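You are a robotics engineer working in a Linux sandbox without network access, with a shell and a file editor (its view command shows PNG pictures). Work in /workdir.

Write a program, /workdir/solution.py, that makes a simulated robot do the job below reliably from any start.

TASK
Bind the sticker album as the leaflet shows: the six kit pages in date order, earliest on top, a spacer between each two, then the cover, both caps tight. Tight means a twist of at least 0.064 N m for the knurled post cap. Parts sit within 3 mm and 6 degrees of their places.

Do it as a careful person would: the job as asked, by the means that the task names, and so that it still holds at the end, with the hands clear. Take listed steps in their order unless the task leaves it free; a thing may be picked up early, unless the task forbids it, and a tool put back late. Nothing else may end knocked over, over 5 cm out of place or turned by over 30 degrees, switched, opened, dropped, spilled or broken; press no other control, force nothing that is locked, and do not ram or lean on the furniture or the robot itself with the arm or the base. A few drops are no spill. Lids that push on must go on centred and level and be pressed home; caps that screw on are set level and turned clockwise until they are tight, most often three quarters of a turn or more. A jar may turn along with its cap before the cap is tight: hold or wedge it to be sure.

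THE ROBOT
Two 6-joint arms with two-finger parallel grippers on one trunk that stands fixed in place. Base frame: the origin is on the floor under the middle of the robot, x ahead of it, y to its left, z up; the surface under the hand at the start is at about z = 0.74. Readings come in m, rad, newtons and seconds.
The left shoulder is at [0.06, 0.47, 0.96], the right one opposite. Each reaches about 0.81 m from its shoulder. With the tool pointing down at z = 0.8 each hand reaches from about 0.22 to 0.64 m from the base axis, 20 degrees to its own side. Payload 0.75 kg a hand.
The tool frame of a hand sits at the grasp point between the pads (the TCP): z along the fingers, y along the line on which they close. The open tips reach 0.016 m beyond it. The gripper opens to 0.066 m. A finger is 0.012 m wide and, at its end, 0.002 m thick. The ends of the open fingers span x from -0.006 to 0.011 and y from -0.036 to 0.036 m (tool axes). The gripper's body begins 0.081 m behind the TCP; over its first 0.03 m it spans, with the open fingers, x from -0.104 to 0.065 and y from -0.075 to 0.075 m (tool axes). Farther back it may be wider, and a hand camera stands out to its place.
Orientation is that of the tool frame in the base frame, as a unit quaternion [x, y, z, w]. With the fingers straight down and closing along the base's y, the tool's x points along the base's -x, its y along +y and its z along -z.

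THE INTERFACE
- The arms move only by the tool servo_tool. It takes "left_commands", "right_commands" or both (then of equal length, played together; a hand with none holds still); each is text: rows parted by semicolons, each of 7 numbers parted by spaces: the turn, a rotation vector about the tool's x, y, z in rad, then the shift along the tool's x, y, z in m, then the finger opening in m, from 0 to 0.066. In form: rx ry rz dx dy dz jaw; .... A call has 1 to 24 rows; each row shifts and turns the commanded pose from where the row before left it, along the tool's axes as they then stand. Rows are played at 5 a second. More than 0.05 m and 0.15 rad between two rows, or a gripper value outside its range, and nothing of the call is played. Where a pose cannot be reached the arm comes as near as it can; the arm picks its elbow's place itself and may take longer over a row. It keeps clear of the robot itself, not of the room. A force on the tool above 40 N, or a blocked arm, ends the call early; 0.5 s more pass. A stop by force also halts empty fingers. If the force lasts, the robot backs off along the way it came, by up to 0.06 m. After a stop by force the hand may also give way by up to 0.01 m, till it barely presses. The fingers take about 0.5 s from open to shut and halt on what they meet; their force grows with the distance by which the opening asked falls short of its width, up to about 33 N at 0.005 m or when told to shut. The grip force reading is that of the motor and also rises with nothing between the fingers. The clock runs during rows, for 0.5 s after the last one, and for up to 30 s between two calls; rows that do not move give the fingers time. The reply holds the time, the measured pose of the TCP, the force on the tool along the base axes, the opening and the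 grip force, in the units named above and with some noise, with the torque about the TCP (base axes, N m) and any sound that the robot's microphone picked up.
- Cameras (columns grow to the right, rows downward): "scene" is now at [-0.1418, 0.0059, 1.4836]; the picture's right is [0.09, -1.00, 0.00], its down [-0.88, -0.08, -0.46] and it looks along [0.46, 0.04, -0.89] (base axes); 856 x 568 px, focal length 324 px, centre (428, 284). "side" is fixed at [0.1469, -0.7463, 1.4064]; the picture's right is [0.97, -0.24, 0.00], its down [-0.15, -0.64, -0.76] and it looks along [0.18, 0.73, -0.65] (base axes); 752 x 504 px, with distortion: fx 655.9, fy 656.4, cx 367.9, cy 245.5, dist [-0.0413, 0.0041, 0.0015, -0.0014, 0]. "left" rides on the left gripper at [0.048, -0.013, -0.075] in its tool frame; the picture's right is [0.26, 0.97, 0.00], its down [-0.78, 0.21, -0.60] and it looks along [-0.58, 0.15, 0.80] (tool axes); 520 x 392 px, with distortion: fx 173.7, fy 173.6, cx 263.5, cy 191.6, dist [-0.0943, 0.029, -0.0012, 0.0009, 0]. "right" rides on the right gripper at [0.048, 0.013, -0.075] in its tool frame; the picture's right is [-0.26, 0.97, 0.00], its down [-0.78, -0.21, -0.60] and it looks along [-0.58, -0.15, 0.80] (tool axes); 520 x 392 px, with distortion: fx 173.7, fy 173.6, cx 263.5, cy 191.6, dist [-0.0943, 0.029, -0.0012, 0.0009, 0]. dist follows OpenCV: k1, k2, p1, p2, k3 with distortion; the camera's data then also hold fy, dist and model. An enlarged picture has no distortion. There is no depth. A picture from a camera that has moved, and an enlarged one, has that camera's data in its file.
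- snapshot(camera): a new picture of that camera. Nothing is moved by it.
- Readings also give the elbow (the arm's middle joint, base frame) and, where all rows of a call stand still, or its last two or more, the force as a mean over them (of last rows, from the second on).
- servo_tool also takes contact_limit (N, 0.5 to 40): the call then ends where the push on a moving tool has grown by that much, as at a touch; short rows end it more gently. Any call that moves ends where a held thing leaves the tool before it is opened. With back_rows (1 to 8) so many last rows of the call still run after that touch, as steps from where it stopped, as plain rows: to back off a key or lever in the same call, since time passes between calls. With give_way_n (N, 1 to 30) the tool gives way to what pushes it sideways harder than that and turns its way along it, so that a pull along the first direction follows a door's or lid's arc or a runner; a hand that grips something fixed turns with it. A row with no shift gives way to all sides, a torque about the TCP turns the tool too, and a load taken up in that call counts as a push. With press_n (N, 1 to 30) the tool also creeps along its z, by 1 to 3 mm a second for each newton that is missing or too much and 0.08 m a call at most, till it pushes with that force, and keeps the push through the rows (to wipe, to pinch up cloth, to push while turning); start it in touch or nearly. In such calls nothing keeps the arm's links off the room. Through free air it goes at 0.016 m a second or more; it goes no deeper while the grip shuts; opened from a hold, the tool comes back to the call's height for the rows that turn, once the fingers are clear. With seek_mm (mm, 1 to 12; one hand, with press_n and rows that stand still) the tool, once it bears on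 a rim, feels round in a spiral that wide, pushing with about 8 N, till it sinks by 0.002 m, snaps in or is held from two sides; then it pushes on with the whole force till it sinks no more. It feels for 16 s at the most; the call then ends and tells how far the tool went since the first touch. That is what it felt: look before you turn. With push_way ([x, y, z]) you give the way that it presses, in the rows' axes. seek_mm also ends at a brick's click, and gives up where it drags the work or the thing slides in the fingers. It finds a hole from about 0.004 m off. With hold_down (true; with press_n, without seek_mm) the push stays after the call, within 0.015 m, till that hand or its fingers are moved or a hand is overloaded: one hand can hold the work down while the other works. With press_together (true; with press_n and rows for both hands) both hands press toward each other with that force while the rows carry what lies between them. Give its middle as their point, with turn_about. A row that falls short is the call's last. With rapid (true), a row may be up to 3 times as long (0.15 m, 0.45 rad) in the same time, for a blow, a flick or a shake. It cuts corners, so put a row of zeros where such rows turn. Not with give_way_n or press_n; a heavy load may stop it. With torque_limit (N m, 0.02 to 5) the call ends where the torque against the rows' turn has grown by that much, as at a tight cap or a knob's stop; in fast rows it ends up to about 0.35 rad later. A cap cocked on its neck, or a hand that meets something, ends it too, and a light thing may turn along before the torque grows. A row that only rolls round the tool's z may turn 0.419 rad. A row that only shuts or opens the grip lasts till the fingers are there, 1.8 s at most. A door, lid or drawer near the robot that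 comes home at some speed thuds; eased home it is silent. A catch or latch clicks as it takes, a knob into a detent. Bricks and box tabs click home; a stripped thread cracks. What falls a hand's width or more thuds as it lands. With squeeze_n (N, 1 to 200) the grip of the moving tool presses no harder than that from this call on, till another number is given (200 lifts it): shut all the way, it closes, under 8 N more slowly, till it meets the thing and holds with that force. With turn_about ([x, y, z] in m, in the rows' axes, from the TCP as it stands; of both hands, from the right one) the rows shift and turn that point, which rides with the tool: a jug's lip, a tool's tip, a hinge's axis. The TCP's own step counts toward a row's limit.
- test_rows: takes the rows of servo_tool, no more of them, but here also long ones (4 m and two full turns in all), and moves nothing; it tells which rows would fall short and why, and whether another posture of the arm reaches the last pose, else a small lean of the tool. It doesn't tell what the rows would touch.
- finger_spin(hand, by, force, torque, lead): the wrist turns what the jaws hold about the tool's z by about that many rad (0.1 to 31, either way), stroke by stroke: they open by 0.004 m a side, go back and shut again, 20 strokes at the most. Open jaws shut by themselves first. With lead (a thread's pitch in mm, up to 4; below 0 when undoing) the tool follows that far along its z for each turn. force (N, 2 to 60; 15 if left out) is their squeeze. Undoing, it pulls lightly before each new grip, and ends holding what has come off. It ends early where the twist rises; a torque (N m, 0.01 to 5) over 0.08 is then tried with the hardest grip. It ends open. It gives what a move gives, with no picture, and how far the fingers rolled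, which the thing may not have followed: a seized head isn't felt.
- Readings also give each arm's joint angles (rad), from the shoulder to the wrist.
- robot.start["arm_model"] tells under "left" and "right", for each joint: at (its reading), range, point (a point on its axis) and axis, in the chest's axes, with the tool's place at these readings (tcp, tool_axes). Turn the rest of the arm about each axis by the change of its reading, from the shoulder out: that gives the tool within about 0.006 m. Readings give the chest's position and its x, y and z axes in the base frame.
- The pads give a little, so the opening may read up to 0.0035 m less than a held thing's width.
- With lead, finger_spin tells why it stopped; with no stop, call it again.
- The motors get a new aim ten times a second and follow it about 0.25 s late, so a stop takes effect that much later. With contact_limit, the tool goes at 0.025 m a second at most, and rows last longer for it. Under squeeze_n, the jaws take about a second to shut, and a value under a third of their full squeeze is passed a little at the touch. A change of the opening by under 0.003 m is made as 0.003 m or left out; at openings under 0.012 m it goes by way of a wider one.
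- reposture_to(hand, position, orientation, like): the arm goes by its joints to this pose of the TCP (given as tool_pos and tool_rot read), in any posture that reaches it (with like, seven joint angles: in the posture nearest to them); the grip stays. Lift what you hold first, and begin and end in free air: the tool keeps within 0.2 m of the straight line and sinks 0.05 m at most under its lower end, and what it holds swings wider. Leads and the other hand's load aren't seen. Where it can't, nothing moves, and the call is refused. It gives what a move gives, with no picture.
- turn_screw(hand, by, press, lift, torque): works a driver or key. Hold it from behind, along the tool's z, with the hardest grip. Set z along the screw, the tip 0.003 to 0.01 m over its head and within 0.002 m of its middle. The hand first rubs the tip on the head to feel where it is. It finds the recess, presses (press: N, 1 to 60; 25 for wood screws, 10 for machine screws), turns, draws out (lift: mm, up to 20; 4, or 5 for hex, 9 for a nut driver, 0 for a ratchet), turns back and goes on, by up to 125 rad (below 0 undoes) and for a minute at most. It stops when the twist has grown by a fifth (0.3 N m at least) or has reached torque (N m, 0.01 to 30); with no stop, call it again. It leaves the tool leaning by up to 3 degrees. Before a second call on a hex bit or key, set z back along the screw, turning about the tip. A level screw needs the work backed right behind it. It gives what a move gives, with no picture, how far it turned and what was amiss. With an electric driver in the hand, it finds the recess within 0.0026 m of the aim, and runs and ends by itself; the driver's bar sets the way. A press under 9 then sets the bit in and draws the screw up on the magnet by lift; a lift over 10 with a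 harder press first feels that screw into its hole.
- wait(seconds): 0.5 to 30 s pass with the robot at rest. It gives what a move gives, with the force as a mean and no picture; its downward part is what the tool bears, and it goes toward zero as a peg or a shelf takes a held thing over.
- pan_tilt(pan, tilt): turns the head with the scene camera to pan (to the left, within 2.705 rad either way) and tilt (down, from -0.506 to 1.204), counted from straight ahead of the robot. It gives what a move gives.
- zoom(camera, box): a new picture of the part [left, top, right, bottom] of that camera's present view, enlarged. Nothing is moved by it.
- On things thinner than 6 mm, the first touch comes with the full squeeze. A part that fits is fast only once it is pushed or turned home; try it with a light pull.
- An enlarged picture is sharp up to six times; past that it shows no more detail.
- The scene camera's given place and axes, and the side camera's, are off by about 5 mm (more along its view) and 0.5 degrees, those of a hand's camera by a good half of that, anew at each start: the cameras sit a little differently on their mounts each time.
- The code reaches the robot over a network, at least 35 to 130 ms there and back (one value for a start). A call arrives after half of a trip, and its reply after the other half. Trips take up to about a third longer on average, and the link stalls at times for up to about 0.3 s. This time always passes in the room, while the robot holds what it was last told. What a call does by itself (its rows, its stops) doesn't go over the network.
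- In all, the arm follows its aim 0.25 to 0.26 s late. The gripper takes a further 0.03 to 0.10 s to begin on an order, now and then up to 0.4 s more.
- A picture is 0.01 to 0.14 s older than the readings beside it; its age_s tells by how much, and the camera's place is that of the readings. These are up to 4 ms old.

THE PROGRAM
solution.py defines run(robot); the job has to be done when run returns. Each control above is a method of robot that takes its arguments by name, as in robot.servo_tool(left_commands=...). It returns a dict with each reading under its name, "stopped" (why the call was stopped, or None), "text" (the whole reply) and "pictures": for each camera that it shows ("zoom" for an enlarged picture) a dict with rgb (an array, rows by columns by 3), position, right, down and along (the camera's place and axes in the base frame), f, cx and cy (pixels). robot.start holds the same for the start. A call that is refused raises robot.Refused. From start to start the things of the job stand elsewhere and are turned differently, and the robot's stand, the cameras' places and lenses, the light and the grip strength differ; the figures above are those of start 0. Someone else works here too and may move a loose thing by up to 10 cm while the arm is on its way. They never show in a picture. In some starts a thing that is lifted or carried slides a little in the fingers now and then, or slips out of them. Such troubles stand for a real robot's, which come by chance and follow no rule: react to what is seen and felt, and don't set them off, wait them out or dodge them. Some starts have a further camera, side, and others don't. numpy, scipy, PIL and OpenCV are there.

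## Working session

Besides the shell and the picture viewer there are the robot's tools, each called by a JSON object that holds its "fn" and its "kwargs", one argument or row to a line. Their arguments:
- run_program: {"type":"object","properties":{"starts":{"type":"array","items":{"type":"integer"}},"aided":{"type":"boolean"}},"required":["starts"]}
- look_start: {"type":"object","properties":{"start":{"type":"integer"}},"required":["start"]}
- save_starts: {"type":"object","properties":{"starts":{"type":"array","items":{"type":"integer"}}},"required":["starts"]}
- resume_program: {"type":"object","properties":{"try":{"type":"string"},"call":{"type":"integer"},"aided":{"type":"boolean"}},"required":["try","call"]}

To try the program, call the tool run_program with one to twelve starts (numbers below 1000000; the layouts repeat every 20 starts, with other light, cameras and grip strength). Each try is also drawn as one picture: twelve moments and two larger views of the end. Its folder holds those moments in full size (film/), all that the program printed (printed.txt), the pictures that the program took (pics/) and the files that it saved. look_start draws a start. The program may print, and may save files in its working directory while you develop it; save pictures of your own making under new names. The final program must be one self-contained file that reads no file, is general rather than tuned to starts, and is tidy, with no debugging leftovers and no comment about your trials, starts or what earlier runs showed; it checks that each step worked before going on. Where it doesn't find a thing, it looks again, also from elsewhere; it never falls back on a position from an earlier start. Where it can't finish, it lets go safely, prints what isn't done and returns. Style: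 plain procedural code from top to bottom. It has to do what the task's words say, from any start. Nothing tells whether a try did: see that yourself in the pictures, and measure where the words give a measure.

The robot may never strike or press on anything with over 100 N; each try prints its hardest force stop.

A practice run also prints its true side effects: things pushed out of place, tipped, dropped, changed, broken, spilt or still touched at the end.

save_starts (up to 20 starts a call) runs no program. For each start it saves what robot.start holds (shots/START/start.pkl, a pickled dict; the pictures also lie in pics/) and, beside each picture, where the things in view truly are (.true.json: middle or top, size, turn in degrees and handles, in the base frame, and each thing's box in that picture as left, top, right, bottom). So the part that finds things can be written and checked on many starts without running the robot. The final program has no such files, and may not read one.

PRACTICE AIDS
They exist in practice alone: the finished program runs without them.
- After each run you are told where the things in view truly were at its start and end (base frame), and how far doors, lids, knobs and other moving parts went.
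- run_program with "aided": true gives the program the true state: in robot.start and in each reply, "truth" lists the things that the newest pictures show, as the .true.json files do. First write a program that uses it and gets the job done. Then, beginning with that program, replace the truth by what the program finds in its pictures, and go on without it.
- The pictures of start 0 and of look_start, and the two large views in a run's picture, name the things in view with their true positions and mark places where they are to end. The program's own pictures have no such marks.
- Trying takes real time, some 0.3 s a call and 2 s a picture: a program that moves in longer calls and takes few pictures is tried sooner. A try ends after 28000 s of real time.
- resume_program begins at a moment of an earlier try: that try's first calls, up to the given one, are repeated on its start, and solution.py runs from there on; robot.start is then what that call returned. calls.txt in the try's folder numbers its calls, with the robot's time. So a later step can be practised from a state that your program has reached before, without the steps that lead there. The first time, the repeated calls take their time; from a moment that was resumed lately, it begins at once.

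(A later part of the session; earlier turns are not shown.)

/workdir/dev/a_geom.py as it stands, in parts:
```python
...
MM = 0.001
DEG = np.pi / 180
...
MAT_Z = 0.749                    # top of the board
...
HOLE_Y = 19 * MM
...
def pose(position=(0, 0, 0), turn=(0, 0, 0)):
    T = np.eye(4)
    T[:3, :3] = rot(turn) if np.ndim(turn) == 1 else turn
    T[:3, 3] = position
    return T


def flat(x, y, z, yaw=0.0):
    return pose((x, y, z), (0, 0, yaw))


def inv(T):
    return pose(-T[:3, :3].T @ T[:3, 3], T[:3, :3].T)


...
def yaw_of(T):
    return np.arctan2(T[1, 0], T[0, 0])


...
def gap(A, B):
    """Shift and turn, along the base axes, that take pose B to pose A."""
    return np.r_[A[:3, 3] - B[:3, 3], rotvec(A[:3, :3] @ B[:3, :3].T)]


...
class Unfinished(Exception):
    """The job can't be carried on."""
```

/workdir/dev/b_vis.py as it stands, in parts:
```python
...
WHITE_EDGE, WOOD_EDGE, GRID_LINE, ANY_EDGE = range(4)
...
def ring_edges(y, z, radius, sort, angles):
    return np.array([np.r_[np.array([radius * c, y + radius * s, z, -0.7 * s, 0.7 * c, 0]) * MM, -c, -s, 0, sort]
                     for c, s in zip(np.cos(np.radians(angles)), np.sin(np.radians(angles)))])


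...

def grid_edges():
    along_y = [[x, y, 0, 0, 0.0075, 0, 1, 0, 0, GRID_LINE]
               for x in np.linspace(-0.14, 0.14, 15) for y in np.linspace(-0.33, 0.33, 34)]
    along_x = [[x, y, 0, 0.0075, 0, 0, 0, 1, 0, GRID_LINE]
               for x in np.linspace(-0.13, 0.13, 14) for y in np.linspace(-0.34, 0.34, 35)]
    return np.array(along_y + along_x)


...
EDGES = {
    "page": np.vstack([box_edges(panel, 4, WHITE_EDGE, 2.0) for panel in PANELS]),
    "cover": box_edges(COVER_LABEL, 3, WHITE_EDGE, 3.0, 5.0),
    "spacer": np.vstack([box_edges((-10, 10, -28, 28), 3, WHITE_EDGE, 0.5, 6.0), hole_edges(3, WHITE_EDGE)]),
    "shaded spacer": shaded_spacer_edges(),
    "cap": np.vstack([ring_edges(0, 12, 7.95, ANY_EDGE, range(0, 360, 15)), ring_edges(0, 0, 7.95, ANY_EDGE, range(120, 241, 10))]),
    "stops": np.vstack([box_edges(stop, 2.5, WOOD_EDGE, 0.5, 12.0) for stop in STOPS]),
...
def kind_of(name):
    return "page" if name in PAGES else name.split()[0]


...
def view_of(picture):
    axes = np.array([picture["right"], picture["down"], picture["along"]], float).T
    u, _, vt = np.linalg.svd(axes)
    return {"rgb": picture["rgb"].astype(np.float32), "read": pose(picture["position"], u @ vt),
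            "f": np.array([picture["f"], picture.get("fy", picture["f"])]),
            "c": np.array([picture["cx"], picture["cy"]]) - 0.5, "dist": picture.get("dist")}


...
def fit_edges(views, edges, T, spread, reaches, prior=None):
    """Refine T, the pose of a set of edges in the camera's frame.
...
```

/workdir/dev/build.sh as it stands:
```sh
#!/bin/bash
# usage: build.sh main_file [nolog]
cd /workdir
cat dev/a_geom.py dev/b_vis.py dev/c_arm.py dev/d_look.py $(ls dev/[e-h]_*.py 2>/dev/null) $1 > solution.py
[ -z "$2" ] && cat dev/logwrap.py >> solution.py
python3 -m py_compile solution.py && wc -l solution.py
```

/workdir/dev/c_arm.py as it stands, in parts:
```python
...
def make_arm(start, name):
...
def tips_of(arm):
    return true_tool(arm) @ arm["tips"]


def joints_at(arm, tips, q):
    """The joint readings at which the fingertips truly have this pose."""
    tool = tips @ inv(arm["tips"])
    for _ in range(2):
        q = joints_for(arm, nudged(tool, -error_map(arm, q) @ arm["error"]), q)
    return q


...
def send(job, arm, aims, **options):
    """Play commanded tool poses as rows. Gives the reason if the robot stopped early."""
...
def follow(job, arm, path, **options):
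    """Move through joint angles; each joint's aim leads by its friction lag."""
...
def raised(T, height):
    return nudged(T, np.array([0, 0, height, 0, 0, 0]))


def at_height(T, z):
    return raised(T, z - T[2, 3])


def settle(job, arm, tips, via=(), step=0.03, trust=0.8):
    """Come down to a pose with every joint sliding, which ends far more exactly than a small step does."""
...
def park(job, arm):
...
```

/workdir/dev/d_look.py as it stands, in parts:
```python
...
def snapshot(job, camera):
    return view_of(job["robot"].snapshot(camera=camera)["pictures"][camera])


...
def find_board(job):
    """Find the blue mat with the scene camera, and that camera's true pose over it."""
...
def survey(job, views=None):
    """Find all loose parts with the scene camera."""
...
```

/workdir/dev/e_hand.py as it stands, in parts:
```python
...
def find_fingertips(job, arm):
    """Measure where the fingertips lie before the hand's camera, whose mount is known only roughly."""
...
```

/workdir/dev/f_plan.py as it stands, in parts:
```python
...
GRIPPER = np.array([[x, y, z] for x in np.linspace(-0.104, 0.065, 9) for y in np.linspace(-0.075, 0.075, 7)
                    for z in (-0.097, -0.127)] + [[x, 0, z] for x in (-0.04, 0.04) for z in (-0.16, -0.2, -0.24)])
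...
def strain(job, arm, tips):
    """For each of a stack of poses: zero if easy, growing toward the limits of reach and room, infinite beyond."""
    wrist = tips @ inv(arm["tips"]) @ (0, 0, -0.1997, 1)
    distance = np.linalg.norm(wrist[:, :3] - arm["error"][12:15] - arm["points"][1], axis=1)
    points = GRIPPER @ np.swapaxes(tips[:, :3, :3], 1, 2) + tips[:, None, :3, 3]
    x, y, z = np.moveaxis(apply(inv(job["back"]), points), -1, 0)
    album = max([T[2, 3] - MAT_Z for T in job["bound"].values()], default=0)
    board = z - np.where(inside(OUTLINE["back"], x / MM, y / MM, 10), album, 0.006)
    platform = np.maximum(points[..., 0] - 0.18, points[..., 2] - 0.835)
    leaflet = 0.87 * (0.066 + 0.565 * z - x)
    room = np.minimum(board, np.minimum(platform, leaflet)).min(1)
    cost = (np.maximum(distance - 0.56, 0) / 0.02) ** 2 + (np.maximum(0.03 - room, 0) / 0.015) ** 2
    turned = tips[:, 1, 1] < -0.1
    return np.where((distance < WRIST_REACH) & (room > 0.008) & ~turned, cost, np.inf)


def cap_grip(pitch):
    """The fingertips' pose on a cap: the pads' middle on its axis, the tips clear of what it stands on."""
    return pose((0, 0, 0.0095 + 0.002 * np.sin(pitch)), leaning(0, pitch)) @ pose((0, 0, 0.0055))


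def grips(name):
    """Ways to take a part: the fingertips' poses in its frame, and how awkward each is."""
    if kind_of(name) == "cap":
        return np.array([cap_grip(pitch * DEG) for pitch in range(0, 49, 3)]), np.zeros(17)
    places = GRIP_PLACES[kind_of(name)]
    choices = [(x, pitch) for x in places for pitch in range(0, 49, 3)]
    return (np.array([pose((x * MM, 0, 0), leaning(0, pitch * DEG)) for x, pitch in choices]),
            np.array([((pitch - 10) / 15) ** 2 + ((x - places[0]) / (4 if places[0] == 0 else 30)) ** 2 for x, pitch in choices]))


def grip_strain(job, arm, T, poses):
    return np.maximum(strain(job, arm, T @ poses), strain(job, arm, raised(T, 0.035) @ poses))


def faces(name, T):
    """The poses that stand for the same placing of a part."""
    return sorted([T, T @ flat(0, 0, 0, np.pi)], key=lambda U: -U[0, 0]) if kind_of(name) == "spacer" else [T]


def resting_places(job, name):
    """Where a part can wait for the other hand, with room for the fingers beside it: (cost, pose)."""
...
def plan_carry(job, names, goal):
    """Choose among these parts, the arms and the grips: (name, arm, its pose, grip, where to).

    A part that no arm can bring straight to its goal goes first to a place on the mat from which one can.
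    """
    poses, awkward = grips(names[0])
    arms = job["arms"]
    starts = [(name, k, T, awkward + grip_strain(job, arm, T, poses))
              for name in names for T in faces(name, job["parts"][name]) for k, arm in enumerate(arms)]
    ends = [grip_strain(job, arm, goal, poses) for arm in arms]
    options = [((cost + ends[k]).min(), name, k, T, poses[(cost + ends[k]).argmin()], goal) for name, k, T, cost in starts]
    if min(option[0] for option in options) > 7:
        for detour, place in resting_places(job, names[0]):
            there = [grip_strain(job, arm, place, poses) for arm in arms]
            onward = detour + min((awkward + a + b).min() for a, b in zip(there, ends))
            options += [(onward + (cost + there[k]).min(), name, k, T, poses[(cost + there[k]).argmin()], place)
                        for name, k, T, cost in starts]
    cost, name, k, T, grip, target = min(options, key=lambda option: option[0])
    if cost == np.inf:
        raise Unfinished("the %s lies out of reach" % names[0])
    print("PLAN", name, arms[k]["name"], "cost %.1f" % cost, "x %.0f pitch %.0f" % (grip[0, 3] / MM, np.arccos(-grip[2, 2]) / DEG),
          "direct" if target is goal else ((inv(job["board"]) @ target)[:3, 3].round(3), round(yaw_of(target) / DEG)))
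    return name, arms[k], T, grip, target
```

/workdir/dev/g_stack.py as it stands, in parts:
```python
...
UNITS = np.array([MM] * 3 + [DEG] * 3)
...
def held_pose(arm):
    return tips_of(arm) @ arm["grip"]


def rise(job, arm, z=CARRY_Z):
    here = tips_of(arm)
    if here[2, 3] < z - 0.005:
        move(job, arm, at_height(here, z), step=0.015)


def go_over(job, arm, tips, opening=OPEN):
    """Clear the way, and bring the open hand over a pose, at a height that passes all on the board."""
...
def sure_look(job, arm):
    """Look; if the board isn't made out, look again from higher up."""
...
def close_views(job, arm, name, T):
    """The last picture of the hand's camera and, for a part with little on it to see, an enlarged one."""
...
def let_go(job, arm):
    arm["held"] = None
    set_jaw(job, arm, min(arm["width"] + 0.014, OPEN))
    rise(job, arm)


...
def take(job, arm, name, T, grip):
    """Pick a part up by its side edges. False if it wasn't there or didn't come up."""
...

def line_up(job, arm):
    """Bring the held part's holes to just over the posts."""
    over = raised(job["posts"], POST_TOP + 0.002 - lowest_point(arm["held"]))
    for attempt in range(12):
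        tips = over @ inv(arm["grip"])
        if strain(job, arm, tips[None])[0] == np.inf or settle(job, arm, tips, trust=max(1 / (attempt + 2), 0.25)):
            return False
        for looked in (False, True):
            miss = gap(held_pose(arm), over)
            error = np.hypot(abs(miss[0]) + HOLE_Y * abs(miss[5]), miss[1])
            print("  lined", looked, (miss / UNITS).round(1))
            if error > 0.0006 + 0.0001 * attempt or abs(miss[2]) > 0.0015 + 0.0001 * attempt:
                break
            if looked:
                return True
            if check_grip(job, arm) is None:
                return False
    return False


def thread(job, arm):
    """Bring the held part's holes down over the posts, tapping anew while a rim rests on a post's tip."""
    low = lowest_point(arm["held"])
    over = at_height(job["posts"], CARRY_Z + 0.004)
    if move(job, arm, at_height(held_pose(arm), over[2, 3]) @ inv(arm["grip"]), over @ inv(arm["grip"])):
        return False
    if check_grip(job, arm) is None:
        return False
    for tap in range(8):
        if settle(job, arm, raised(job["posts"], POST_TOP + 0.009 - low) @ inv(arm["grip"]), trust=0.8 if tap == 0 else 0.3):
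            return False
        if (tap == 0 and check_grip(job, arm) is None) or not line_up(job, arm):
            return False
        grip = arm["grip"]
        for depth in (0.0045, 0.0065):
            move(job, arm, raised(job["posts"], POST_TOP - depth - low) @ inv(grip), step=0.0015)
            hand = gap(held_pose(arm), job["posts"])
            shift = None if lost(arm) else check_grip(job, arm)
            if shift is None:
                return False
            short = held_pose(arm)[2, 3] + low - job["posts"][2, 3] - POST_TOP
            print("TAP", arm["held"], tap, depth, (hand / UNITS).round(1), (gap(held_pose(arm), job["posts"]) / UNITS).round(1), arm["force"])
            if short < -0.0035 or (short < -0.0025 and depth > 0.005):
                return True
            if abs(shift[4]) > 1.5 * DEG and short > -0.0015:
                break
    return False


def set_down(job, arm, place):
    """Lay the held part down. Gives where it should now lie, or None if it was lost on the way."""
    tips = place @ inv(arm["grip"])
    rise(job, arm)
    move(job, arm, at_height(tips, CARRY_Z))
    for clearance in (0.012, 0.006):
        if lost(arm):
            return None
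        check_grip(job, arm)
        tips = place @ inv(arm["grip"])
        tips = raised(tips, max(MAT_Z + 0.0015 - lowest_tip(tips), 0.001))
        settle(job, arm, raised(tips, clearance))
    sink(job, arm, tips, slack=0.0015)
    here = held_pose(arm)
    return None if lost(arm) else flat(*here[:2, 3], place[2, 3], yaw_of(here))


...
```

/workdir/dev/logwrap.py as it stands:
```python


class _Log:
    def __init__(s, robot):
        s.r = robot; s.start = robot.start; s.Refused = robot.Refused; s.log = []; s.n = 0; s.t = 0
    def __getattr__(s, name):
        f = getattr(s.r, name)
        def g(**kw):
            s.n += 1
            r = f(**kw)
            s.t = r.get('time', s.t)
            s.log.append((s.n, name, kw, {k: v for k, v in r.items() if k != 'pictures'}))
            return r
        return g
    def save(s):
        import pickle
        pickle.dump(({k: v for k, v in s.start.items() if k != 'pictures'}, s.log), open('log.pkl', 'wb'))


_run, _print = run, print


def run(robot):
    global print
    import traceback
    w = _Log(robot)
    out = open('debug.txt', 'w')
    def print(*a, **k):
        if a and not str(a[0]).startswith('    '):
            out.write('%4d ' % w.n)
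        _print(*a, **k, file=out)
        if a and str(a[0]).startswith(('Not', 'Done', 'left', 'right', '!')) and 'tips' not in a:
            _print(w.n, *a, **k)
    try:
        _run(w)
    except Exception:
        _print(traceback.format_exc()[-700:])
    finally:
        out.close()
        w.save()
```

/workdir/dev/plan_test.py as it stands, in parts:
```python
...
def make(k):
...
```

```bash
cd /workdir; python3 - <<'E'
import re
def sub(path, a, b, n=1):
    s=open(path).read(); assert s.count(a)>=1, (path,a); open(path,'w').write(s.replace(a,b) if n==0 else s.replace(a,b,n))
# real time stamps in the debug log
sub('dev/logwrap.py', "out.write('%4d ' % w.n)", "out.write('%4d ' % w.n if not str(a[0]).startswith(('PLAN', 'STROKES')) else '%4d [%.0f s, real %.0f] ' % (w.n, w.t, time.time() - t0))")
sub('dev/logwrap.py', "    import traceback\n", "    import traceback, time\n    t0 = time.time()\n")
sub('dev/logwrap.py', "        _print(*a, **k, file=out)\n", "        _print(*a, **k, file=out, flush=True)\n")
sub('dev/logwrap.py', "        out.close()\n", "        out.write('END sim %.0f real %.0f' % (w.t, time.time() - t0))\n        out.close()\n")
sub('dev/logwrap.py', "            s.t = r.get('time', s.t)\n", "            s.t = r.get('time', s.t)\n            s.truth = r.get('truth') or getattr(s, '_truth', None) if False else r.get('truth')\n")
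sub('dev/logwrap.py', "            s.truth = r.get('truth') or getattr(s, '_truth', None) if False else r.get('truth')\n", "            s.truth = r.get('truth')\n")
# cap silhouette
sub('dev/b_vis.py', '''    "cap": np.vstack([ring_edges(0, 12, 7.95, ANY_EDGE, range(0, 360, 15)), ring_edges(0, 0, 7.95, ANY_EDGE, range(120, 241, 10))]),''',
 '''    "cap": cap_edges(),''')
sub('dev/b_vis.py', '''def grid_edges():''', '''def cap_edges():
    """A cap seen from its -x side: the upper rim and the near part of the lower rim."""
    return np.vstack([ring_edges(0, 12, 7.95, ANY_EDGE, range(0, 360, 15)), ring_edges(0, 0, 7.95, ANY_EDGE, range(120, 241, 10))])


def grid_edges():''')
# planner: caps may be taken and set at any heading
sub('dev/f_plan.py', '''    return sorted([T, T @ flat(0, 0, 0, np.pi)], key=lambda U: -U[0, 0]) if kind_of(name) == "spacer" else [T]''',
'''    if kind_of(name) == "cap":
        return [flat(*T[:3, 3], yaw * DEG) for yaw in sorted(range(-90, 91, 15), key=abs)]
    return sorted([T, T @ flat(0, 0, 0, np.pi)], key=lambda U: -U[0, 0]) if kind_of(name) == "spacer" else [T]''')
sub('dev/f_plan.py', '''        return np.array([cap_grip(pitch * DEG) for pitch in range(0, 49, 3)]), np.zeros(17)''',
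'''        pitches = np.arange(0, 49, 3)
        return np.array([cap_grip(pitch * DEG) for pitch in pitches]), (pitches / 20) ** 2''')
s=open('dev/f_plan.py').read()
i=s.index('    ends = [grip_strain'); j=s.index('    cost, name, k, T, grip, target = min')
s=s[:i]+'''    goals = [min(faces(names[0], goal), key=lambda U: (awkward + grip_strain(job, arm, U, poses)).min()) for arm in arms]
    ends = [grip_strain(job, arm, U, poses) for arm, U in zip(arms, goals)]
    options = [((cost + ends[k]).min(), name, k, T, poses[(cost + ends[k]).argmin()], goals[k]) for name, k, T, cost in starts]
    if min(option[0] for option in options) > 7 + 9 * (kind_of(names[0]) == "cap"):
        for detour, place in resting_places(job, names[0]):
            there = [grip_strain(job, arm, place, poses) for arm in arms]
            onward = detour + min((awkward + a + b).min() for a, b in zip(there, ends))
            options += [(onward + (cost + there[k]).min(), name, k, T, poses[(cost + there[k]).argmin()], place)
                        for name, k, T, cost in starts]
'''+s[j:]
s=s.replace('''"direct" if target is goal else''','''"direct yaws %.0f %.0f" % (yaw_of(T) / DEG, yaw_of(target) / DEG) if target is goals[k] else''')
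open('dev/f_plan.py','w').write(s)
# thread onto a given target
sub('dev/g_stack.py','def line_up(job, arm):','def line_up(job, arm, posts):')
sub('dev/g_stack.py','def thread(job, arm):','def thread(job, arm, posts):')
s=open('dev/g_stack.py').read()
i=s.index('def line_up'); j=s.index('def set_down')
s=s[:i]+s[i:j].replace('job["posts"]','posts').replace('not line_up(job, arm)','not line_up(job, arm, posts)')+s[j:]
open('dev/g_stack.py','w').write(s)
E
cat > dev/h_caps.py <<'E'

# ---------------------------------------------------------------- the caps

CAP_OPENING = 0.030


def plan_strokes(job, cap):
    """Choose how a hand swings round a cap's axis: (arm, grip, headings in clockwise order)."""
    yaws = np.arange(95, -96, -5) * DEG
    options = []
    for arm in job["arms"]:
        for pitch in np.arange(0, 49, 4) * DEG:
            poses = np.array([flat(*cap[:3, 3], yaw) @ cap_grip(pitch) for yaw in yaws])
            cost = strain(job, arm, poses)
            for first in range(len(yaws)):
                for last in range(first + 6, min(first + 31, len(yaws))):
                    worst = cost[first:last + 1].max()
                    options.append((30 / (last - first) + worst / 3 + pitch, arm, pitch, first, last, worst))
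    cost, arm, pitch, first, last, worst = min(options, key=lambda option: option[0])
    if cost == np.inf:
        raise Unfinished("no hand can turn the cap")
    print("STROKES", arm["name"], "pitch %.0f from %.0f to %.0f worst %.1f" % (pitch / DEG, yaws[first] / DEG, yaws[last] / DEG, worst))
    return arm, cap_grip(pitch), np.linspace(yaws[first], yaws[last], last - first + 1)


def find_cap(job, arm, cap):
    """Where the cap on a post truly is, seen with the hand's camera, or None."""
    _, camera = sure_look(job, arm)
    T = flat(*cap[:3, 3], yaw_of(inv(pose(camera[:3, 3])) @ cap) * 0 + np.arctan2(*(cap[:3, 3] - camera[:3, 3])[1::-1]))
    views = close_views(job, arm, "cap", T)[-1:]
    fits = [fit_edges(views, EDGES["cap"], inv(camera) @ raised(T, dz), [0.001, 0.001, 0.004, DEG, DEG, 0.1 * DEG],
                      (0.0012, 0.0008, 0.0005), inv(camera) @ T) for dz in np.arange(-0.0045, 0.005, 0.0015)]
    U, _, shown, fitted = max(fits, key=lambda fit: fit[3].sum())
    print("  cap %.2f" % fitted.mean(), (gap(camera @ U, at_height(T, MAT_Z)) / UNITS).round(2))
    return camera @ U if fitted.mean() > 0.5 else None


def swing(job, arm, cap, grip, yaws, press=0.0, **options):
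    """Swing the hand round the cap's axis through these headings, and learn the joints' lag from where it ends."""
    path, q = [], arm["q"]
    for k, yaw in enumerate(yaws):
        q = joints_at(arm, flat(*cap[:2, 3], cap[2, 3] - press * min(k / 2, 1), yaw) @ grip, q)
        path.append(q)
    stop = follow(job, arm, path, **options)
    miss = gap(tips_of(arm), flat(*cap[:3, 3], yaws[-1]) @ grip)
    print("  swung", "shut" if press else "open", (miss / UNITS).round(1), ((arm["q"] - q) * 1000).round(0), arm["force"], arm["torque"], "%.1f" % (arm["width"] / MM))
    if not stop and not press:
        arm["lag"] = arm["lag"] + 0.5 * np.clip(arm["q"] - q, -0.02, 0.02) * (1 + np.outer([-1, 1], arm["way"])) / 2
    return stop


def stroke(job, arm, cap, grip, yaws, squeeze):
    """Grip the cap, turn it clockwise, open and swing back."""
    arm["jaw"] = 0.0
    send(job, arm, [arm["aim"]], squeeze_n=squeeze)
    print("  shut", (gap(tips_of(arm), flat(*cap[:3, 3], yaws[0]) @ grip) / UNITS).round(1), arm["force"], arm["torque"], "%.1f" % (arm["width"] / MM))
    swing(job, arm, cap, grip, yaws, 0.002)
    TRUTH(job, arm)
    arm["jaw"] = CAP_OPENING
    send(job, arm, [arm["aim"]])
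    swing(job, arm, cap, grip, yaws[::-1])
E
cat > dev/exp10.py <<'E'


def TRUTH(job, arm):
    if job.get("watch"):
        job["robot"].snapshot(camera=arm["name"])
        print("  truth", [(t["name"][:7], t["centre"], t["yaw"], t["tilt"]) for t in job["robot"].truth or [] if "back" in t["name"] or "cap" in t["name"] and t["centre"][2] > 0.765])


def cap_test(job, seat):
    for side in (1, -1):
        post = job["posts"] @ flat(0, side * HOLE_Y, 0)
        names = [n for n in job["parts"] if n.startswith("cap")]
        name, arm, T, grip, target = plan_carry(job, names, raised(post, 0.035))
        print("take", take(job, arm, name, T, grip))
        ok = thread(job, arm, at_height(target, MAT_Z))
        print("thread", ok)
        if not ok:
            return
        cap = flat(*post[:2, 3], held_pose(arm)[2, 3])
        let_go(job, arm)
        arm, grip, yaws = plan_strokes(job, cap)
        first = flat(*cap[:3, 3], yaws[0]) @ grip
        go_over(job, arm, first, CAP_OPENING)
        sure_look(job, arm)
        settle(job, arm, raised(first, 0.012))
        sure_look(job, arm)
        settle(job, arm, first)
        for way in (1, -1, 1, -1):
            swing(job, arm, cap, grip, yaws[::way])
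            seen = find_cap(job, arm, cap)
        span = yaws[0] - yaws[-1]
        turned, heights = 0, []
        squeezes = [10, 10, 10, 14, 20, 28, 200] if side == 1 else [14, 14]
        for k in range(70):
            job["watch"] = k < 3 or k % 4 == 0 or cap[2, 3] - MAT_Z < seat + 0.0005
            done = cap[2, 3] - MAT_Z < seat + 0.0002 or (len(heights) > 3 and heights[-4] - heights[-1] < 0.00015)
            if done and not squeezes:
                break
            squeeze = squeezes.pop(0) if done else 10
            print("stroke", k, "squeeze", squeeze, "turns %.2f" % (turned / 2 / np.pi))
            stroke(job, arm, cap, grip, yaws, squeeze)
            turned += span
            cap = raised(cap, -0.0008 * span / 2 / np.pi * (not done))
            if job["watch"] or k % 2 == 0:
                seen = find_cap(job, arm, cap)
                TRUTH(job, arm)
                if seen is not None:
                    cap = at_height(cap, seen[2, 3])
                    heights.append(cap[2, 3])
        rise(job, arm)
        job["bound"]["cap bound %d" % side] = cap
        if not job.get("both"):
            break


def run(robot):
    np.set_printoptions(suppress=True, precision=3, linewidth=200)
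    start = robot.start
    job = {"robot": robot, "arms": [make_arm(start, name) for name in ("left", "right")], "bound": {}, "parts": {}, "risers": [],
           "wide": {name: view_of(start["pictures"][name]) for name in ("left", "right")}}
    for arm in job["arms"]:
        park(job, arm)
        find_fingertips(job, arm)
    survey(job, find_board(job))
    cap_test(job, 0.020)
E
dev/build.sh dev/exp10.py
cat > dev/cap_plan_test.py <<'E'
import sys; sys.path.insert(0,'dev')
from plan_test import *
for k in map(int,sys.argv[1:]):
    job=make(k); job['posts']=job['back']; job['bound']={'cover':raised(job['back'],.027)}
    job['parts']={n:T for n,T in job['parts'].items() if n.startswith('cap')}
    print(k, job['board'][:2,3])
    for side in (1,-1):
        post=job['posts']@flat(0,side*HOLE_Y,0.035); t=time.time()
        name,*_=plan_carry(job,list(job['parts']),post); del job['parts'][name]
        arm,grip,yaws=plan_strokes(job,post)
        q=arm['q']; Q=[]
        for y in yaws:
            for _ in range(3): q=joints_at(arm,flat(*post[:3,3],y)@grip,q)
            Q.append(q)
        print('      q', (np.array(Q)[[0,len(Q)//2,-1]]/DEG).round(0).tolist(), '%.1fs'%(time.time()-t))
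E
python3 dev/cap_plan_test.py 1 0 10 3 8 15 2 14 18
```

```text
1389 solution.py
1 [ 0.39 -0.07]
PLAN cap 0 right cost 0.4 x 1 pitch 12 direct yaws -90 30
STROKES right pitch 16 from 95 to -20 worst 0.2
      q [[35.0, 54.0, 54.0, 15.0, 65.0, -66.0], [40.0, 48.0, 65.0, -2.0, 51.0, 6.0], [44.0, 55.0, 52.0, -16.0, 67.0, 69.0]] 0.1s
PLAN cap 1 right cost 0.1 x 1 pitch 6 direct yaws 0 0
STROKES right pitch 4 from 95 to -55 worst 0.5
      q [[35.0, 53.0, 53.0, 4.0, 71.0, -61.0], [37.0, 52.0, 56.0, -1.0, 68.0, 17.0], [37.0, 55.0, 50.0, -4.0, 75.0, 93.0]] 0.1s
0 [ 0.39 -0.02]
PLAN cap 0 right cost 1.0 x 2 pitch 18 direct yaws -90 45
STROKES right pitch 32 from 95 to -10 worst 0.1
      q [[34.0, 56.0, 53.0, 33.0, 58.0, -76.0], [43.0, 46.0, 74.0, -4.0, 28.0, 6.0], [52.0, 57.0, 53.0, -33.0, 59.0, 76.0]] 0.1s
PLAN cap 1 right cost 0.4 x 1 pitch 12 direct yaws -90 45
STROKES right pitch 20 from 95 to -15 worst 0.1
      q [[34.0, 54.0, 54.0, 19.0, 63.0, -68.0], [40.0, 47.0, 68.0, -0.0, 45.0, 0.0], [46.0, 54.0, 54.0, -20.0, 63.0, 68.0]] 0.1s
10 [ 0.44 -0.07]
PLAN cap 0 right cost 1.1 x 2 pitch 21 direct yaws 0 30
STROKES right pitch 36 from 90 to -15 worst 0.2
      q [[27.0, 58.0, 51.0, 38.0, 59.0, -80.0], [37.0, 46.0, 76.0, -3.0, 22.0, 4.0], [46.0, 57.0, 54.0, -38.0, 56.0, 79.0]] 0.1s
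PLAN cap 1 right cost 0.6 x 1 pitch 15 direct yaws 0 30
STROKES right pitch 28 from 90 to -25 worst 0.1
      q [[25.0, 55.0, 54.0, 29.0, 61.0, -77.0], [34.0, 45.0, 75.0, -4.0, 32.0, 7.0], [42.0, 56.0, 53.0, -29.0, 63.0, 78.0]] 0.1s
3 [0.39 0.08]
PLAN cap 0 left cost 0.8 x 2 pitch 18 direct yaws -90 -45
STROKES left pitch 28 from 10 to -95 worst 0.1
      q [[50.0, 56.0, 53.0, -28.0, 59.0, 72.0], [42.0, 46.0, 72.0, 3.0, 34.0, -5.0], [34.0, 56.0, 53.0, 28.0, 60.0, -73.0]] 0.1s
PLAN cap 1 left cost 1.5 x 2 pitch 24 direct yaws -90 -45
STROKES left pitch 36 from 0 to -90 worst 0.1
      q [[53.0, 57.0, 53.0, -37.0, 52.0, 72.0], [45.0, 48.0, 72.0, 1.0, 24.0, -1.0], [36.0, 58.0, 53.0, 37.0, 53.0, -72.0]] 0.1s
8 [ 0.44 -0.02]
PLAN cap 0 right cost 2.3 x 3 pitch 30 direct yaws 0 45
STROKES right pitch 48 from 85 to -5 worst 0.1
      q [[29.0, 60.0, 53.0, 54.0, 50.0, -87.0], [40.0, 49.0, 77.0, 1.0, 6.0, -2.0], [51.0, 60.0, 54.0, -54.0, 49.0, 87.0]] 0.1s
PLAN cap 1 right cost 1.4 x 2 pitch 21 direct yaws 0 30
STROKES right pitch 40 from 90 to -15 worst 0.2
      q [[27.0, 59.0, 51.0, 43.0, 58.0, -84.0], [38.0, 46.0, 78.0, -6.0, 16.0, 8.0], [48.0, 59.0, 52.0, -43.0, 57.0, 83.0]] 0.1s
15 [ 0.49 -0.07]
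PLAN cap 0 right cost 2.7 x 3 pitch 30 direct yaws 0 30
STROKES right pitch 48 from 75 to -10 worst 0.4
      q [[24.0, 60.0, 53.0, 53.0, 46.0, -83.0], [35.0, 51.0, 73.0, -24.0, 9.0, 27.0], [45.0, 62.0, 49.0, -52.0, 50.0, 83.0]] 0.2s
PLAN cap 1 right cost 1.8 x 2 pitch 27 direct yaws 0 30
STROKES right pitch 48 from 80 to -20 worst 0.2
      q [[19.0, 60.0, 54.0, 54.0, 53.0, -90.0], [31.0, 47.0, 80.0, -13.0, 5.0, 14.0], [43.0, 61.0, 51.0, -53.0, 56.0, 90.0]] 0.2s
2 [0.44 0.08]
PLAN cap 0 left cost 2.0 x 2 pitch 27 direct yaws 0 -45
STROKES left pitch 44 from 5 to -85 worst 0.1
      q [[49.0, 58.0, 55.0, -48.0, 49.0, 81.0], [39.0, 48.0, 75.0, 3.0, 12.0, -4.0], [29.0, 59.0, 53.0, 48.0, 51.0, -82.0]] 0.1s
PLAN cap 1 left cost 3.1 x 3 pitch 33 direct yaws 0 -45
STROKES left pitch 48 from -5 to -80 worst 0.2
      q [[51.0, 60.0, 53.0, -53.0, 42.0, 79.0], [41.0, 52.0, 70.0, 18.0, 11.0, -20.0], [32.0, 61.0, 51.0, 52.0, 44.0, -79.0]] 0.1s
14 [0.44 0.03]
PLAN cap 0 left cost 3.5 x 3 pitch 36 direct yaws 0 -45
STROKES left pitch 48 from -5 to -80 worst 0.6
      q [[52.0, 63.0, 48.0, -50.0, 45.0, 76.0], [42.0, 54.0, 67.0, 12.0, 12.0, -14.0], [33.0, 63.0, 48.0, 50.0, 45.0, -76.0]] 0.1s
PLAN cap 1 right cost 2.6 x 3 pitch 30 direct yaws 0 45
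STROKES right pitch 48 from 85 to -5 worst 0.5
      q [[30.0, 62.0, 50.0, 53.0, 50.0, -84.0], [41.0, 50.0, 74.0, -5.0, 8.0, 5.0], [52.0, 63.0, 48.0, -52.0, 52.0, 84.0]] 0.1s
18 [0.49 0.08]
PLAN cap 0 left cost 4.0 x 3 pitch 39 direct yaws 0 -30
STROKES left pitch 48 from 0 to -75 worst 1.4
      q [[46.0, 64.0, 45.0, -49.0, 45.0, 74.0], [36.0, 55.0, 64.0, 14.0, 14.0, -17.0], [27.0, 66.0, 42.0, 49.0, 47.0, -74.0]] 0.2s
PLAN cap 1 left cost 5.7 x 4 pitch 42 direct yaws 0 -45
STROKES left pitch 48 from -10 to -70 worst 2.7
      q [[46.0, 68.0, 38.0, -42.0, 41.0, 61.0], [39.0, 60.0, 53.0, 3.0, 19.0, -4.0], [31.0, 69.0, 35.0, 42.0, 44.0, -62.0]] 0.1s
```

```bash
cd /workdir; python3 - <<'E'
s=open('dev/f_plan.py').read()
a=s.index('    wrist = tips'); b=s.index('    points = GRIPPER')
s=s[:a]+'''    wrist = (tips @ inv(arm["tips"]) @ (0, 0, -0.1997, 1))[:, :3] - arm["error"][12:15] - arm["points"][1]
    distance = np.linalg.norm(wrist, axis=1)
    ahead = wrist * (1, 1, 0) / np.hypot(*wrist[:, :2].T)[:, None]
    forearm_slope = np.arccos(np.minimum(distance / 0.6058, 1)) - np.arcsin(wrist[:, 2] / distance)
    wrist_bend = np.arctan2(-tips[:, 2, 2], (tips[:, :3, 2] * ahead).sum(1)) - forearm_slope
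    wrist_roll = (tips[:, :3, 1] * ahead).sum(1)
'''+s[b:]
s=s.replace('''    turned = tips''','''    cost += (np.maximum(28 * DEG - wrist_bend, 0) / (8 * DEG)) ** 2 + 0.4 * wrist_roll ** 2
    turned = tips''')
s=s.replace("(room > 0.008) & ~turned","(room > 0.008) & (wrist_bend > 8 * DEG) & ~turned")
open('dev/f_plan.py','w').write(s)
E
dev/build.sh dev/exp10.py; python3 dev/cap_plan_test.py 1 0 10 3 8 15 2 14 18; python3 dev/plan_test.py 1 0 10 3 8 15 2 14 18
```

```text
1394 solution.py
1 [ 0.39 -0.07]
PLAN cap 0 right cost 0.5 x 1 pitch 12 direct yaws -90 45
STROKES right pitch 16 from 95 to -20 worst 0.5
      q [[35.0, 54.0, 54.0, 15.0, 65.0, -66.0], [40.0, 48.0, 65.0, -2.0, 51.0, 6.0], [44.0, 55.0, 52.0, -16.0, 67.0, 69.0]] 0.2s
PLAN cap 1 right cost 0.3 x 1 pitch 6 direct yaws -90 15
STROKES right pitch 4 from 95 to -55 worst 0.9
      q [[35.0, 53.0, 53.0, 4.0, 71.0, -61.0], [37.0, 52.0, 56.0, -1.0, 68.0, 17.0], [37.0, 55.0, 50.0, -4.0, 75.0, 93.0]] 0.2s
0 [ 0.39 -0.02]
PLAN cap 0 right cost 1.0 x 2 pitch 18 direct yaws -90 45
STROKES right pitch 32 from 95 to -10 worst 0.4
      q [[34.0, 56.0, 53.0, 33.0, 58.0, -76.0], [43.0, 46.0, 74.0, -4.0, 28.0, 6.0], [52.0, 57.0, 53.0, -33.0, 59.0, 76.0]] 0.2s
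PLAN cap 1 right cost 0.5 x 1 pitch 12 direct yaws -90 45
STROKES right pitch 20 from 95 to -15 worst 0.4
      q [[34.0, 54.0, 54.0, 19.0, 63.0, -68.0], [40.0, 47.0, 68.0, -0.0, 45.0, 0.0], [46.0, 54.0, 54.0, -20.0, 63.0, 68.0]] 0.2s
10 [ 0.44 -0.07]
PLAN cap 0 right cost 1.3 x 2 pitch 21 direct yaws -90 30
STROKES right pitch 36 from 90 to -15 worst 0.5
      q [[27.0, 58.0, 51.0, 38.0, 59.0, -80.0], [37.0, 46.0, 76.0, -3.0, 22.0, 4.0], [46.0, 57.0, 54.0, -38.0, 56.0, 79.0]] 0.2s
PLAN cap 1 right cost 0.7 x 1 pitch 15 direct yaws -90 30
STROKES right pitch 28 from 90 to -25 worst 0.4
      q [[25.0, 55.0, 54.0, 29.0, 61.0, -77.0], [34.0, 45.0, 75.0, -4.0, 32.0, 7.0], [42.0, 56.0, 53.0, -29.0, 63.0, 78.0]] 0.2s
3 [0.39 0.08]
PLAN cap 0 left cost 0.9 x 2 pitch 18 direct yaws 90 -45
STROKES left pitch 28 from 10 to -95 worst 0.4
      q [[50.0, 56.0, 53.0, -28.0, 59.0, 72.0], [42.0, 46.0, 72.0, 3.0, 34.0, -5.0], [34.0, 56.0, 53.0, 28.0, 60.0, -73.0]] 0.2s
PLAN cap 1 left cost 1.7 x 2 pitch 24 direct yaws -90 -45
STROKES left pitch 36 from 0 to -90 worst 0.4
      q [[53.0, 57.0, 53.0, -37.0, 52.0, 72.0], [45.0, 48.0, 72.0, 1.0, 24.0, -1.0], [36.0, 58.0, 53.0, 37.0, 53.0, -72.0]] 0.1s
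8 [ 0.44 -0.02]
PLAN cap 1 right cost 2.4 x 3 pitch 30 direct yaws -90 45
STROKES right pitch 40 from 85 to -5 worst 1.0
      q [[30.0, 61.0, 47.0, 40.0, 54.0, -74.0], [40.0, 50.0, 69.0, 0.0, 21.0, -1.0], [49.0, 61.0, 47.0, -40.0, 53.0, 74.0]] 0.2s
PLAN cap 0 right cost 1.5 x 2 pitch 21 direct yaws 75 30
STROKES right pitch 36 from 85 to -10 worst 0.3
      q [[28.0, 57.0, 53.0, 37.0, 54.0, -75.0], [38.0, 47.0, 74.0, -4.0, 23.0, 6.0], [46.0, 57.0, 54.0, -37.0, 54.0, 75.0]] 0.1s
15 [ 0.49 -0.07]
PLAN cap 1 right cost 2.9 x 3 pitch 30 direct yaws -90 30
STROKES right pitch 40 from 75 to -5 worst 1.2
      q [[25.0, 62.0, 45.0, 39.0, 51.0, -69.0], [34.0, 52.0, 65.0, 2.0, 23.0, -3.0], [42.0, 61.0, 47.0, -39.0, 49.0, 67.0]] 0.1s
PLAN cap 0 right cost 2.1 x 2 pitch 27 direct yaws 90 30
STROKES right pitch 36 from 75 to -15 worst 0.9
      q [[23.0, 59.0, 50.0, 36.0, 53.0, -70.0], [31.0, 50.0, 69.0, -2.0, 26.0, 3.0], [40.0, 60.0, 48.0, -36.0, 55.0, 71.0]] 0.1s
2 [0.44 0.08]
PLAN cap 0 left cost 2.1 x 2 pitch 27 direct yaws 90 -45
STROKES left pitch 40 from 10 to -85 worst 1.2
      q [[49.0, 62.0, 46.0, -41.0, 57.0, 78.0], [39.0, 49.0, 71.0, 2.0, 19.0, -3.0], [30.0, 60.0, 50.0, 41.0, 53.0, -76.0]] 0.1s
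PLAN cap 1 left cost 3.4 x 3 pitch 33 direct yaws 0 -45
STROKES left pitch 44 from 0 to -85 worst 1.9
      q [[51.0, 64.0, 44.0, -44.0, 51.0, 73.0], [41.0, 53.0, 66.0, 10.0, 17.0, -12.0], [32.0, 65.0, 41.0, 44.0, 53.0, -74.0]] 0.1s
14 [0.44 0.03]
PLAN cap 1 left cost 3.8 x 3 pitch 36 direct yaws -15 -45
STROKES left pitch 44 from -5 to -80 worst 1.4
      q [[51.0, 64.0, 44.0, -43.0, 47.0, 69.0], [42.0, 55.0, 63.0, 7.0, 19.0, -9.0], [34.0, 64.0, 43.0, 43.0, 48.0, -69.0]] 0.1s
PLAN cap 0 right cost 2.7 x 3 pitch 30 direct yaws 90 45
STROKES right pitch 40 from 80 to 0 worst 0.9
      q [[32.0, 61.0, 48.0, 39.0, 49.0, -68.0], [41.0, 52.0, 66.0, -1.0, 22.0, 2.0], [49.0, 61.0, 47.0, -39.0, 50.0, 69.0]] 0.1s
18 [0.49 0.08]
PLAN cap 1 left cost 4.3 x 3 pitch 39 direct yaws 0 -30
STROKES left pitch 44 from -5 to -70 worst 1.3
      q [[44.0, 63.0, 46.0, -41.0, 42.0, 63.0], [36.0, 56.0, 60.0, 8.0, 21.0, -11.0], [29.0, 64.0, 44.0, 41.0, 44.0, -64.0]] 0.2s
PLAN cap 0 left cost 6.0 x 4 pitch 42 direct yaws 45 -45
STROKES left pitch 48 from -10 to -70 worst 2.9
      q [[46.0, 68.0, 38.0, -42.0, 41.0, 61.0], [39.0, 60.0, 53.0, 3.0, 19.0, -4.0], [31.0, 69.0, 35.0, 42.0, 44.0, -62.0]] 0.1s
1 [ 0.39 -0.07] 2.1s !!!the green lies out of reach | s2 R c0.5 x 0 p9  yaws 0 0 | purple R c0.3 x -70 p9  yaws 0 0 | s3 R c0.6 x 0 p6  yaws 0 0 | orange R c0.5 x -70 p12  yaws 0 0 | s4 R c1.4 x 0 p3  yaws 0 0 | brown L c10.3 x -85 p18 (([0.129, 0.044, 0.008]), 0) | brown R c0.5 x -70 p12  yaws 0 0 | s0 L c8.1 x 0 p9 (([-0.1  ,  0.12 ,  0.008]), 0) | s0 R c0.5 x 0 p9  yaws 0 0 | blue R c0.2 x -70 p9  yaws 0 0 | s1 L c8.1 x 0 p9 (([-0.1  ,  0.12 ,  0.008]), 0) | s1 R c0.5 x 0 p9  yaws 0 0 | red R c5.6 x -100 p30  yaws 0 0 | cover R c0.3 x -65 p9  yaws 0 0
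0 [ 0.39 -0.02] 2.0s green L c7.5 x -115 p24  yaws 0 0 | s3 R c2.1 x 0 p15  yaws 0 0 | purple R c0.3 x -70 p9  yaws 0 0 | s4 R c4.0 x 0 p9  yaws 0 0 | orange R c2.1 x -85 p24  yaws 0 0 | s2 R c4.5 x 0 p18  yaws 0 0 | brown L c9.6 x -70 p12 (([0.129, 0.044, 0.008]), 0) | brown R c2.1 x -85 p24  yaws 0 0 | s1 L c12.1 x 0 p9 (([-0.1  ,  0.12 ,  0.008]), 0) | s1 R c4.5 x 0 p18  yaws 0 0 | blue R c0.3 x -70 p9  yaws 0 0 | s0 L c12.1 x 0 p6 (([-0.1  ,  0.12 ,  0.008]), 0) | s0 R c4.5 x 0 p18  yaws 0 0 | red L c6.0 x -100 p30  yaws 0 0 | cover R c0.4 x -65 p9  yaws 0 0
10 [ 0.44 -0.07] 2.4s green L c12.0 x -70 p9 (([-0.057,  0.035,  0.   ]), 0) | green R c0.5 x -70 p9  yaws 0 0 | s2 R c1.1 x 0 p21  yaws 0 0 | purple R c0.2 x -70 p9  yaws 0 0 | s3 R c2.7 x 0 p15  yaws 0 0 | orange R c1.3 x -85 p21  yaws 0 0 | s4 R c4.6 x 0 p12  yaws 0 0 | brown L c11.9 x -70 p9 (([-0.057,  0.035,  0.   ]), 0) | brown R c0.5 x -70 p9  yaws 0 0 | s0 L c8.6 x 0 p9 (([-0.1  ,  0.12 ,  0.008]), 0) | s0 R c1.1 x 0 p21  yaws 0 0 | blue R c0.2 x -70 p9  yaws 0 0 | s1 L c8.6 x 0 p9 (([-0.1  ,  0.12 ,  0.008]), 0) | s1 R c1.1 x 0 p21  yaws 0 0 | red R c9.7 x -115 p36  yaws 0 0 | cover R c0.3 x -65 p9  yaws 0 0
3 [0.39 0.08] 1.4s green L c0.3 x -70 p12  yaws 0 0 | s2 L c3.8 x 0 p18  yaws 0 0 | purple R c3.0 x -85 p27  yaws 0 0 | s1 L c6.5 x 0 p15  yaws 0 0 | orange L c0.5 x -70 p12  yaws 0 0 | s0 L c11.6 x 0 p0 (([-0.1  ,  0.12 ,  0.008]), 0) | s0 L c3.9 x 0 p18  yaws 0 0 | brown L c0.3 x -70 p9  yaws 0 0 | s4 R c13.5 x 0 p9 (([-0.05, -0.13,  0.  ]), 0) | s4 L c2.0 x 0 p24  yaws 0 0 | blue R c3.8 x -100 p18  yaws 0 0 | s3 R c13.6 x 0 p9 (([-0.05, -0.13,  0.  ]), 0) | s3 L c2.0 x 0 p24  yaws 0 0 | red L c0.4 x -70 p12  yaws 0 0 | cover R c3.3 x -80 p27  yaws 0 0
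8 [ 0.44 -0.02] 2.9s green L c12.1 x -70 p9 (([-0.057,  0.045,  0.   ]), 0) | green R c0.7 x -70 p15  yaws 0 0 | s2 R c5.8 x 0 p33  yaws 0 0 | purple R c0.4 x -70 p15  yaws 0 0 | s3 R c5.9 x 0 p21  yaws 0 0 | orange R c4.3 x -100 p30  yaws 0 0 | s0 L c13.3 x 0 p6 (([-0.1  ,  0.12 ,  0.008]), 0) | s0 R c5.8 x 0 p33  yaws 0 0 | brown L c12.1 x -70 p9 (([-0.057,  0.045,  0.   ]), 0) | brown R c0.7 x -70 p15  yaws 0 0 | s1 L c13.3 x 0 p9 (([-0.1  ,  0.12 ,  0.008]), 0) | s1 R c5.8 x 0 p33  yaws 0 0 | blue R c0.4 x -70 p15  yaws 0 0 | s4 R c13.4 x 0 p6 (([-0.1  , -0.21 ,  0.008]), 0) | s4 R c6.1 x 0 p21  yaws 0 0 | red L c11.4 x -115 p39  yaws 0 0 | cover R c0.6 x -65 p15  yaws 0 0
15 [ 0.49 -0.07] 3.5s green L c12.1 x -70 p12 (([-0.057,  0.045,  0.   ]), 0) | green R c0.6 x -70 p15  yaws 0 0 | s2 R c3.1 x 0 p33  yaws 0 0 | purple R c0.4 x -70 p15  yaws 0 0 | s3 R c8.8 x 0 p24  yaws 0 0 | orange R c3.2 x -85 p30  yaws 0 0 | s0 L c10.5 x 0 p9 (([-0.1  ,  0.12 ,  0.008]), 0) | s0 R c3.1 x 0 p33  yaws 0 0 | brown L c12.1 x -70 p12 (([-0.057,  0.045,  0.   ]), 0) | brown R c0.6 x -70 p15  yaws 0 0 | s1 L c10.6 x 0 p9 (([-0.1  ,  0.12 ,  0.008]), 0) | s1 R c3.1 x 0 p33  yaws 0 0 | blue R c0.4 x -70 p15  yaws 0 0 | s4 R c14.2 x 0 p6 (([-0.065,  0.04 ,  0.   ]), 20) | s4 R c3.0 x 0 p30  yaws 20 0 | red L c13.3 x -85 p21 (([-0.057,  0.03 ,  0.   ]), 0) | red R c0.7 x -70 p15  yaws 0 0 | cover R c0.6 x -65 p18  yaws 0 0
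2 [0.44 0.08] 2.7s green L c1.0 x -85 p18  yaws 0 0 | s2 L c9.0 x 0 p30  yaws 0 0 | purple R c5.8 x -100 p30  yaws 0 0 | s1 L c16.0 x 0 p6 (([-0.085, -0.095,  0.   ]), -20) | s1 L c4.6 x 0 p33  yaws -20 0 | orange L c1.0 x -85 p18  yaws 0 0 | s4 R c16.0 x 0 p9 (([-0.07, -0.07,  0.  ]), 20) | s4 L c4.7 x 0 p36  yaws 20 0 | brown L c1.2 x -85 p15  yaws 0 0 | s0 L c16.1 x 0 p3 (([-0.085, -0.095,  0.   ]), -20) | s0 L c4.6 x 0 p33  yaws -20 0 | blue R c7.4 x -115 p24  yaws 0 0 | s3 R c16.1 x 0 p9 (([-0.07, -0.07,  0.  ]), 20) | s3 L c4.7 x 0 p36  yaws 20 0 | red L c1.0 x -85 p18  yaws 0 0 | cover R c6.0 x -95 p33  yaws 0 0
14 [0.44 0.03] 2.2s green L c4.4 x -100 p21  yaws 0 0 | s3 R c12.6 x -3 p36  yaws 0 0 | purple R c1.8 x -85 p24  yaws 0 0 | s1 L c18.3 x 0 p9 (([-0.075,  0.035,  0.   ]), 20) | s1 R c6.8 x 0 p39  yaws 20 0 | orange L c3.5 x -85 p30  yaws 0 0 | s0 L c18.3 x 0 p6 (([-0.075,  0.035,  0.   ]), 20) | s0 R c6.7 x 0 p39  yaws 20 0 | brown L c5.6 x -100 p18  yaws 0 0 | s2 L c18.3 x 0 p9 (([-0.075,  0.035,  0.   ]), 20) | s2 R c6.7 x 0 p39  yaws 20 0 | blue R c2.2 x -100 p18  yaws 0 0 | s4 R c18.3 x 0 p9 (([-0.06 , -0.085,  0.   ]), 0) | s4 R c6.9 x 0 p39  yaws 0 0 | red L c3.7 x -100 p27  yaws 0 0 | cover R c2.0 x -80 p24  yaws 0 0
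18 [0.49 0.08] 6.2s green L c3.1 x -100 p21  yaws 0 0 | s4 R c22.3 x 0 p15 (([-0.14 , -0.015,  0.   ]), 45) | s4 L c11.0 x -3 p45  yaws 45 0 | purple R c12.0 x -115 p39  yaws 0 0 | s3 R c22.1 x 0 p15 (([-0.14 , -0.015,  0.   ]), 45) | s3 L c10.7 x -3 p45  yaws 45 0 | orange L c2.6 x -85 p27  yaws 0 0 | s0 L c21.9 x 0 p6 (([-0.08, -0.06,  0.  ]), 0) | s0 L c10.6 x -3 p45  yaws 0 0 | brown L c3.8 x -100 p18  yaws 0 0 | s1 L c21.9 x 0 p9 (([-0.08, -0.06,  0.  ]), 0) | s1 L c10.5 x -3 p45  yaws 0 0 | blue R c14.2 x -70 p9 (([-0.047, -0.13 ,  0.   ]), 0) | blue L c2.8 x -85 p27  yaws 0 0 | s2 L c21.9 x 0 p12 (([-0.08 , -0.075,  0.   ]), 0) | s2 L c10.4 x -3 p45  yaws 0 0 | red L c2.8 x -100 p24  yaws 0 0 | cover R c9.9 x -110 p39  yaws 0 0
```

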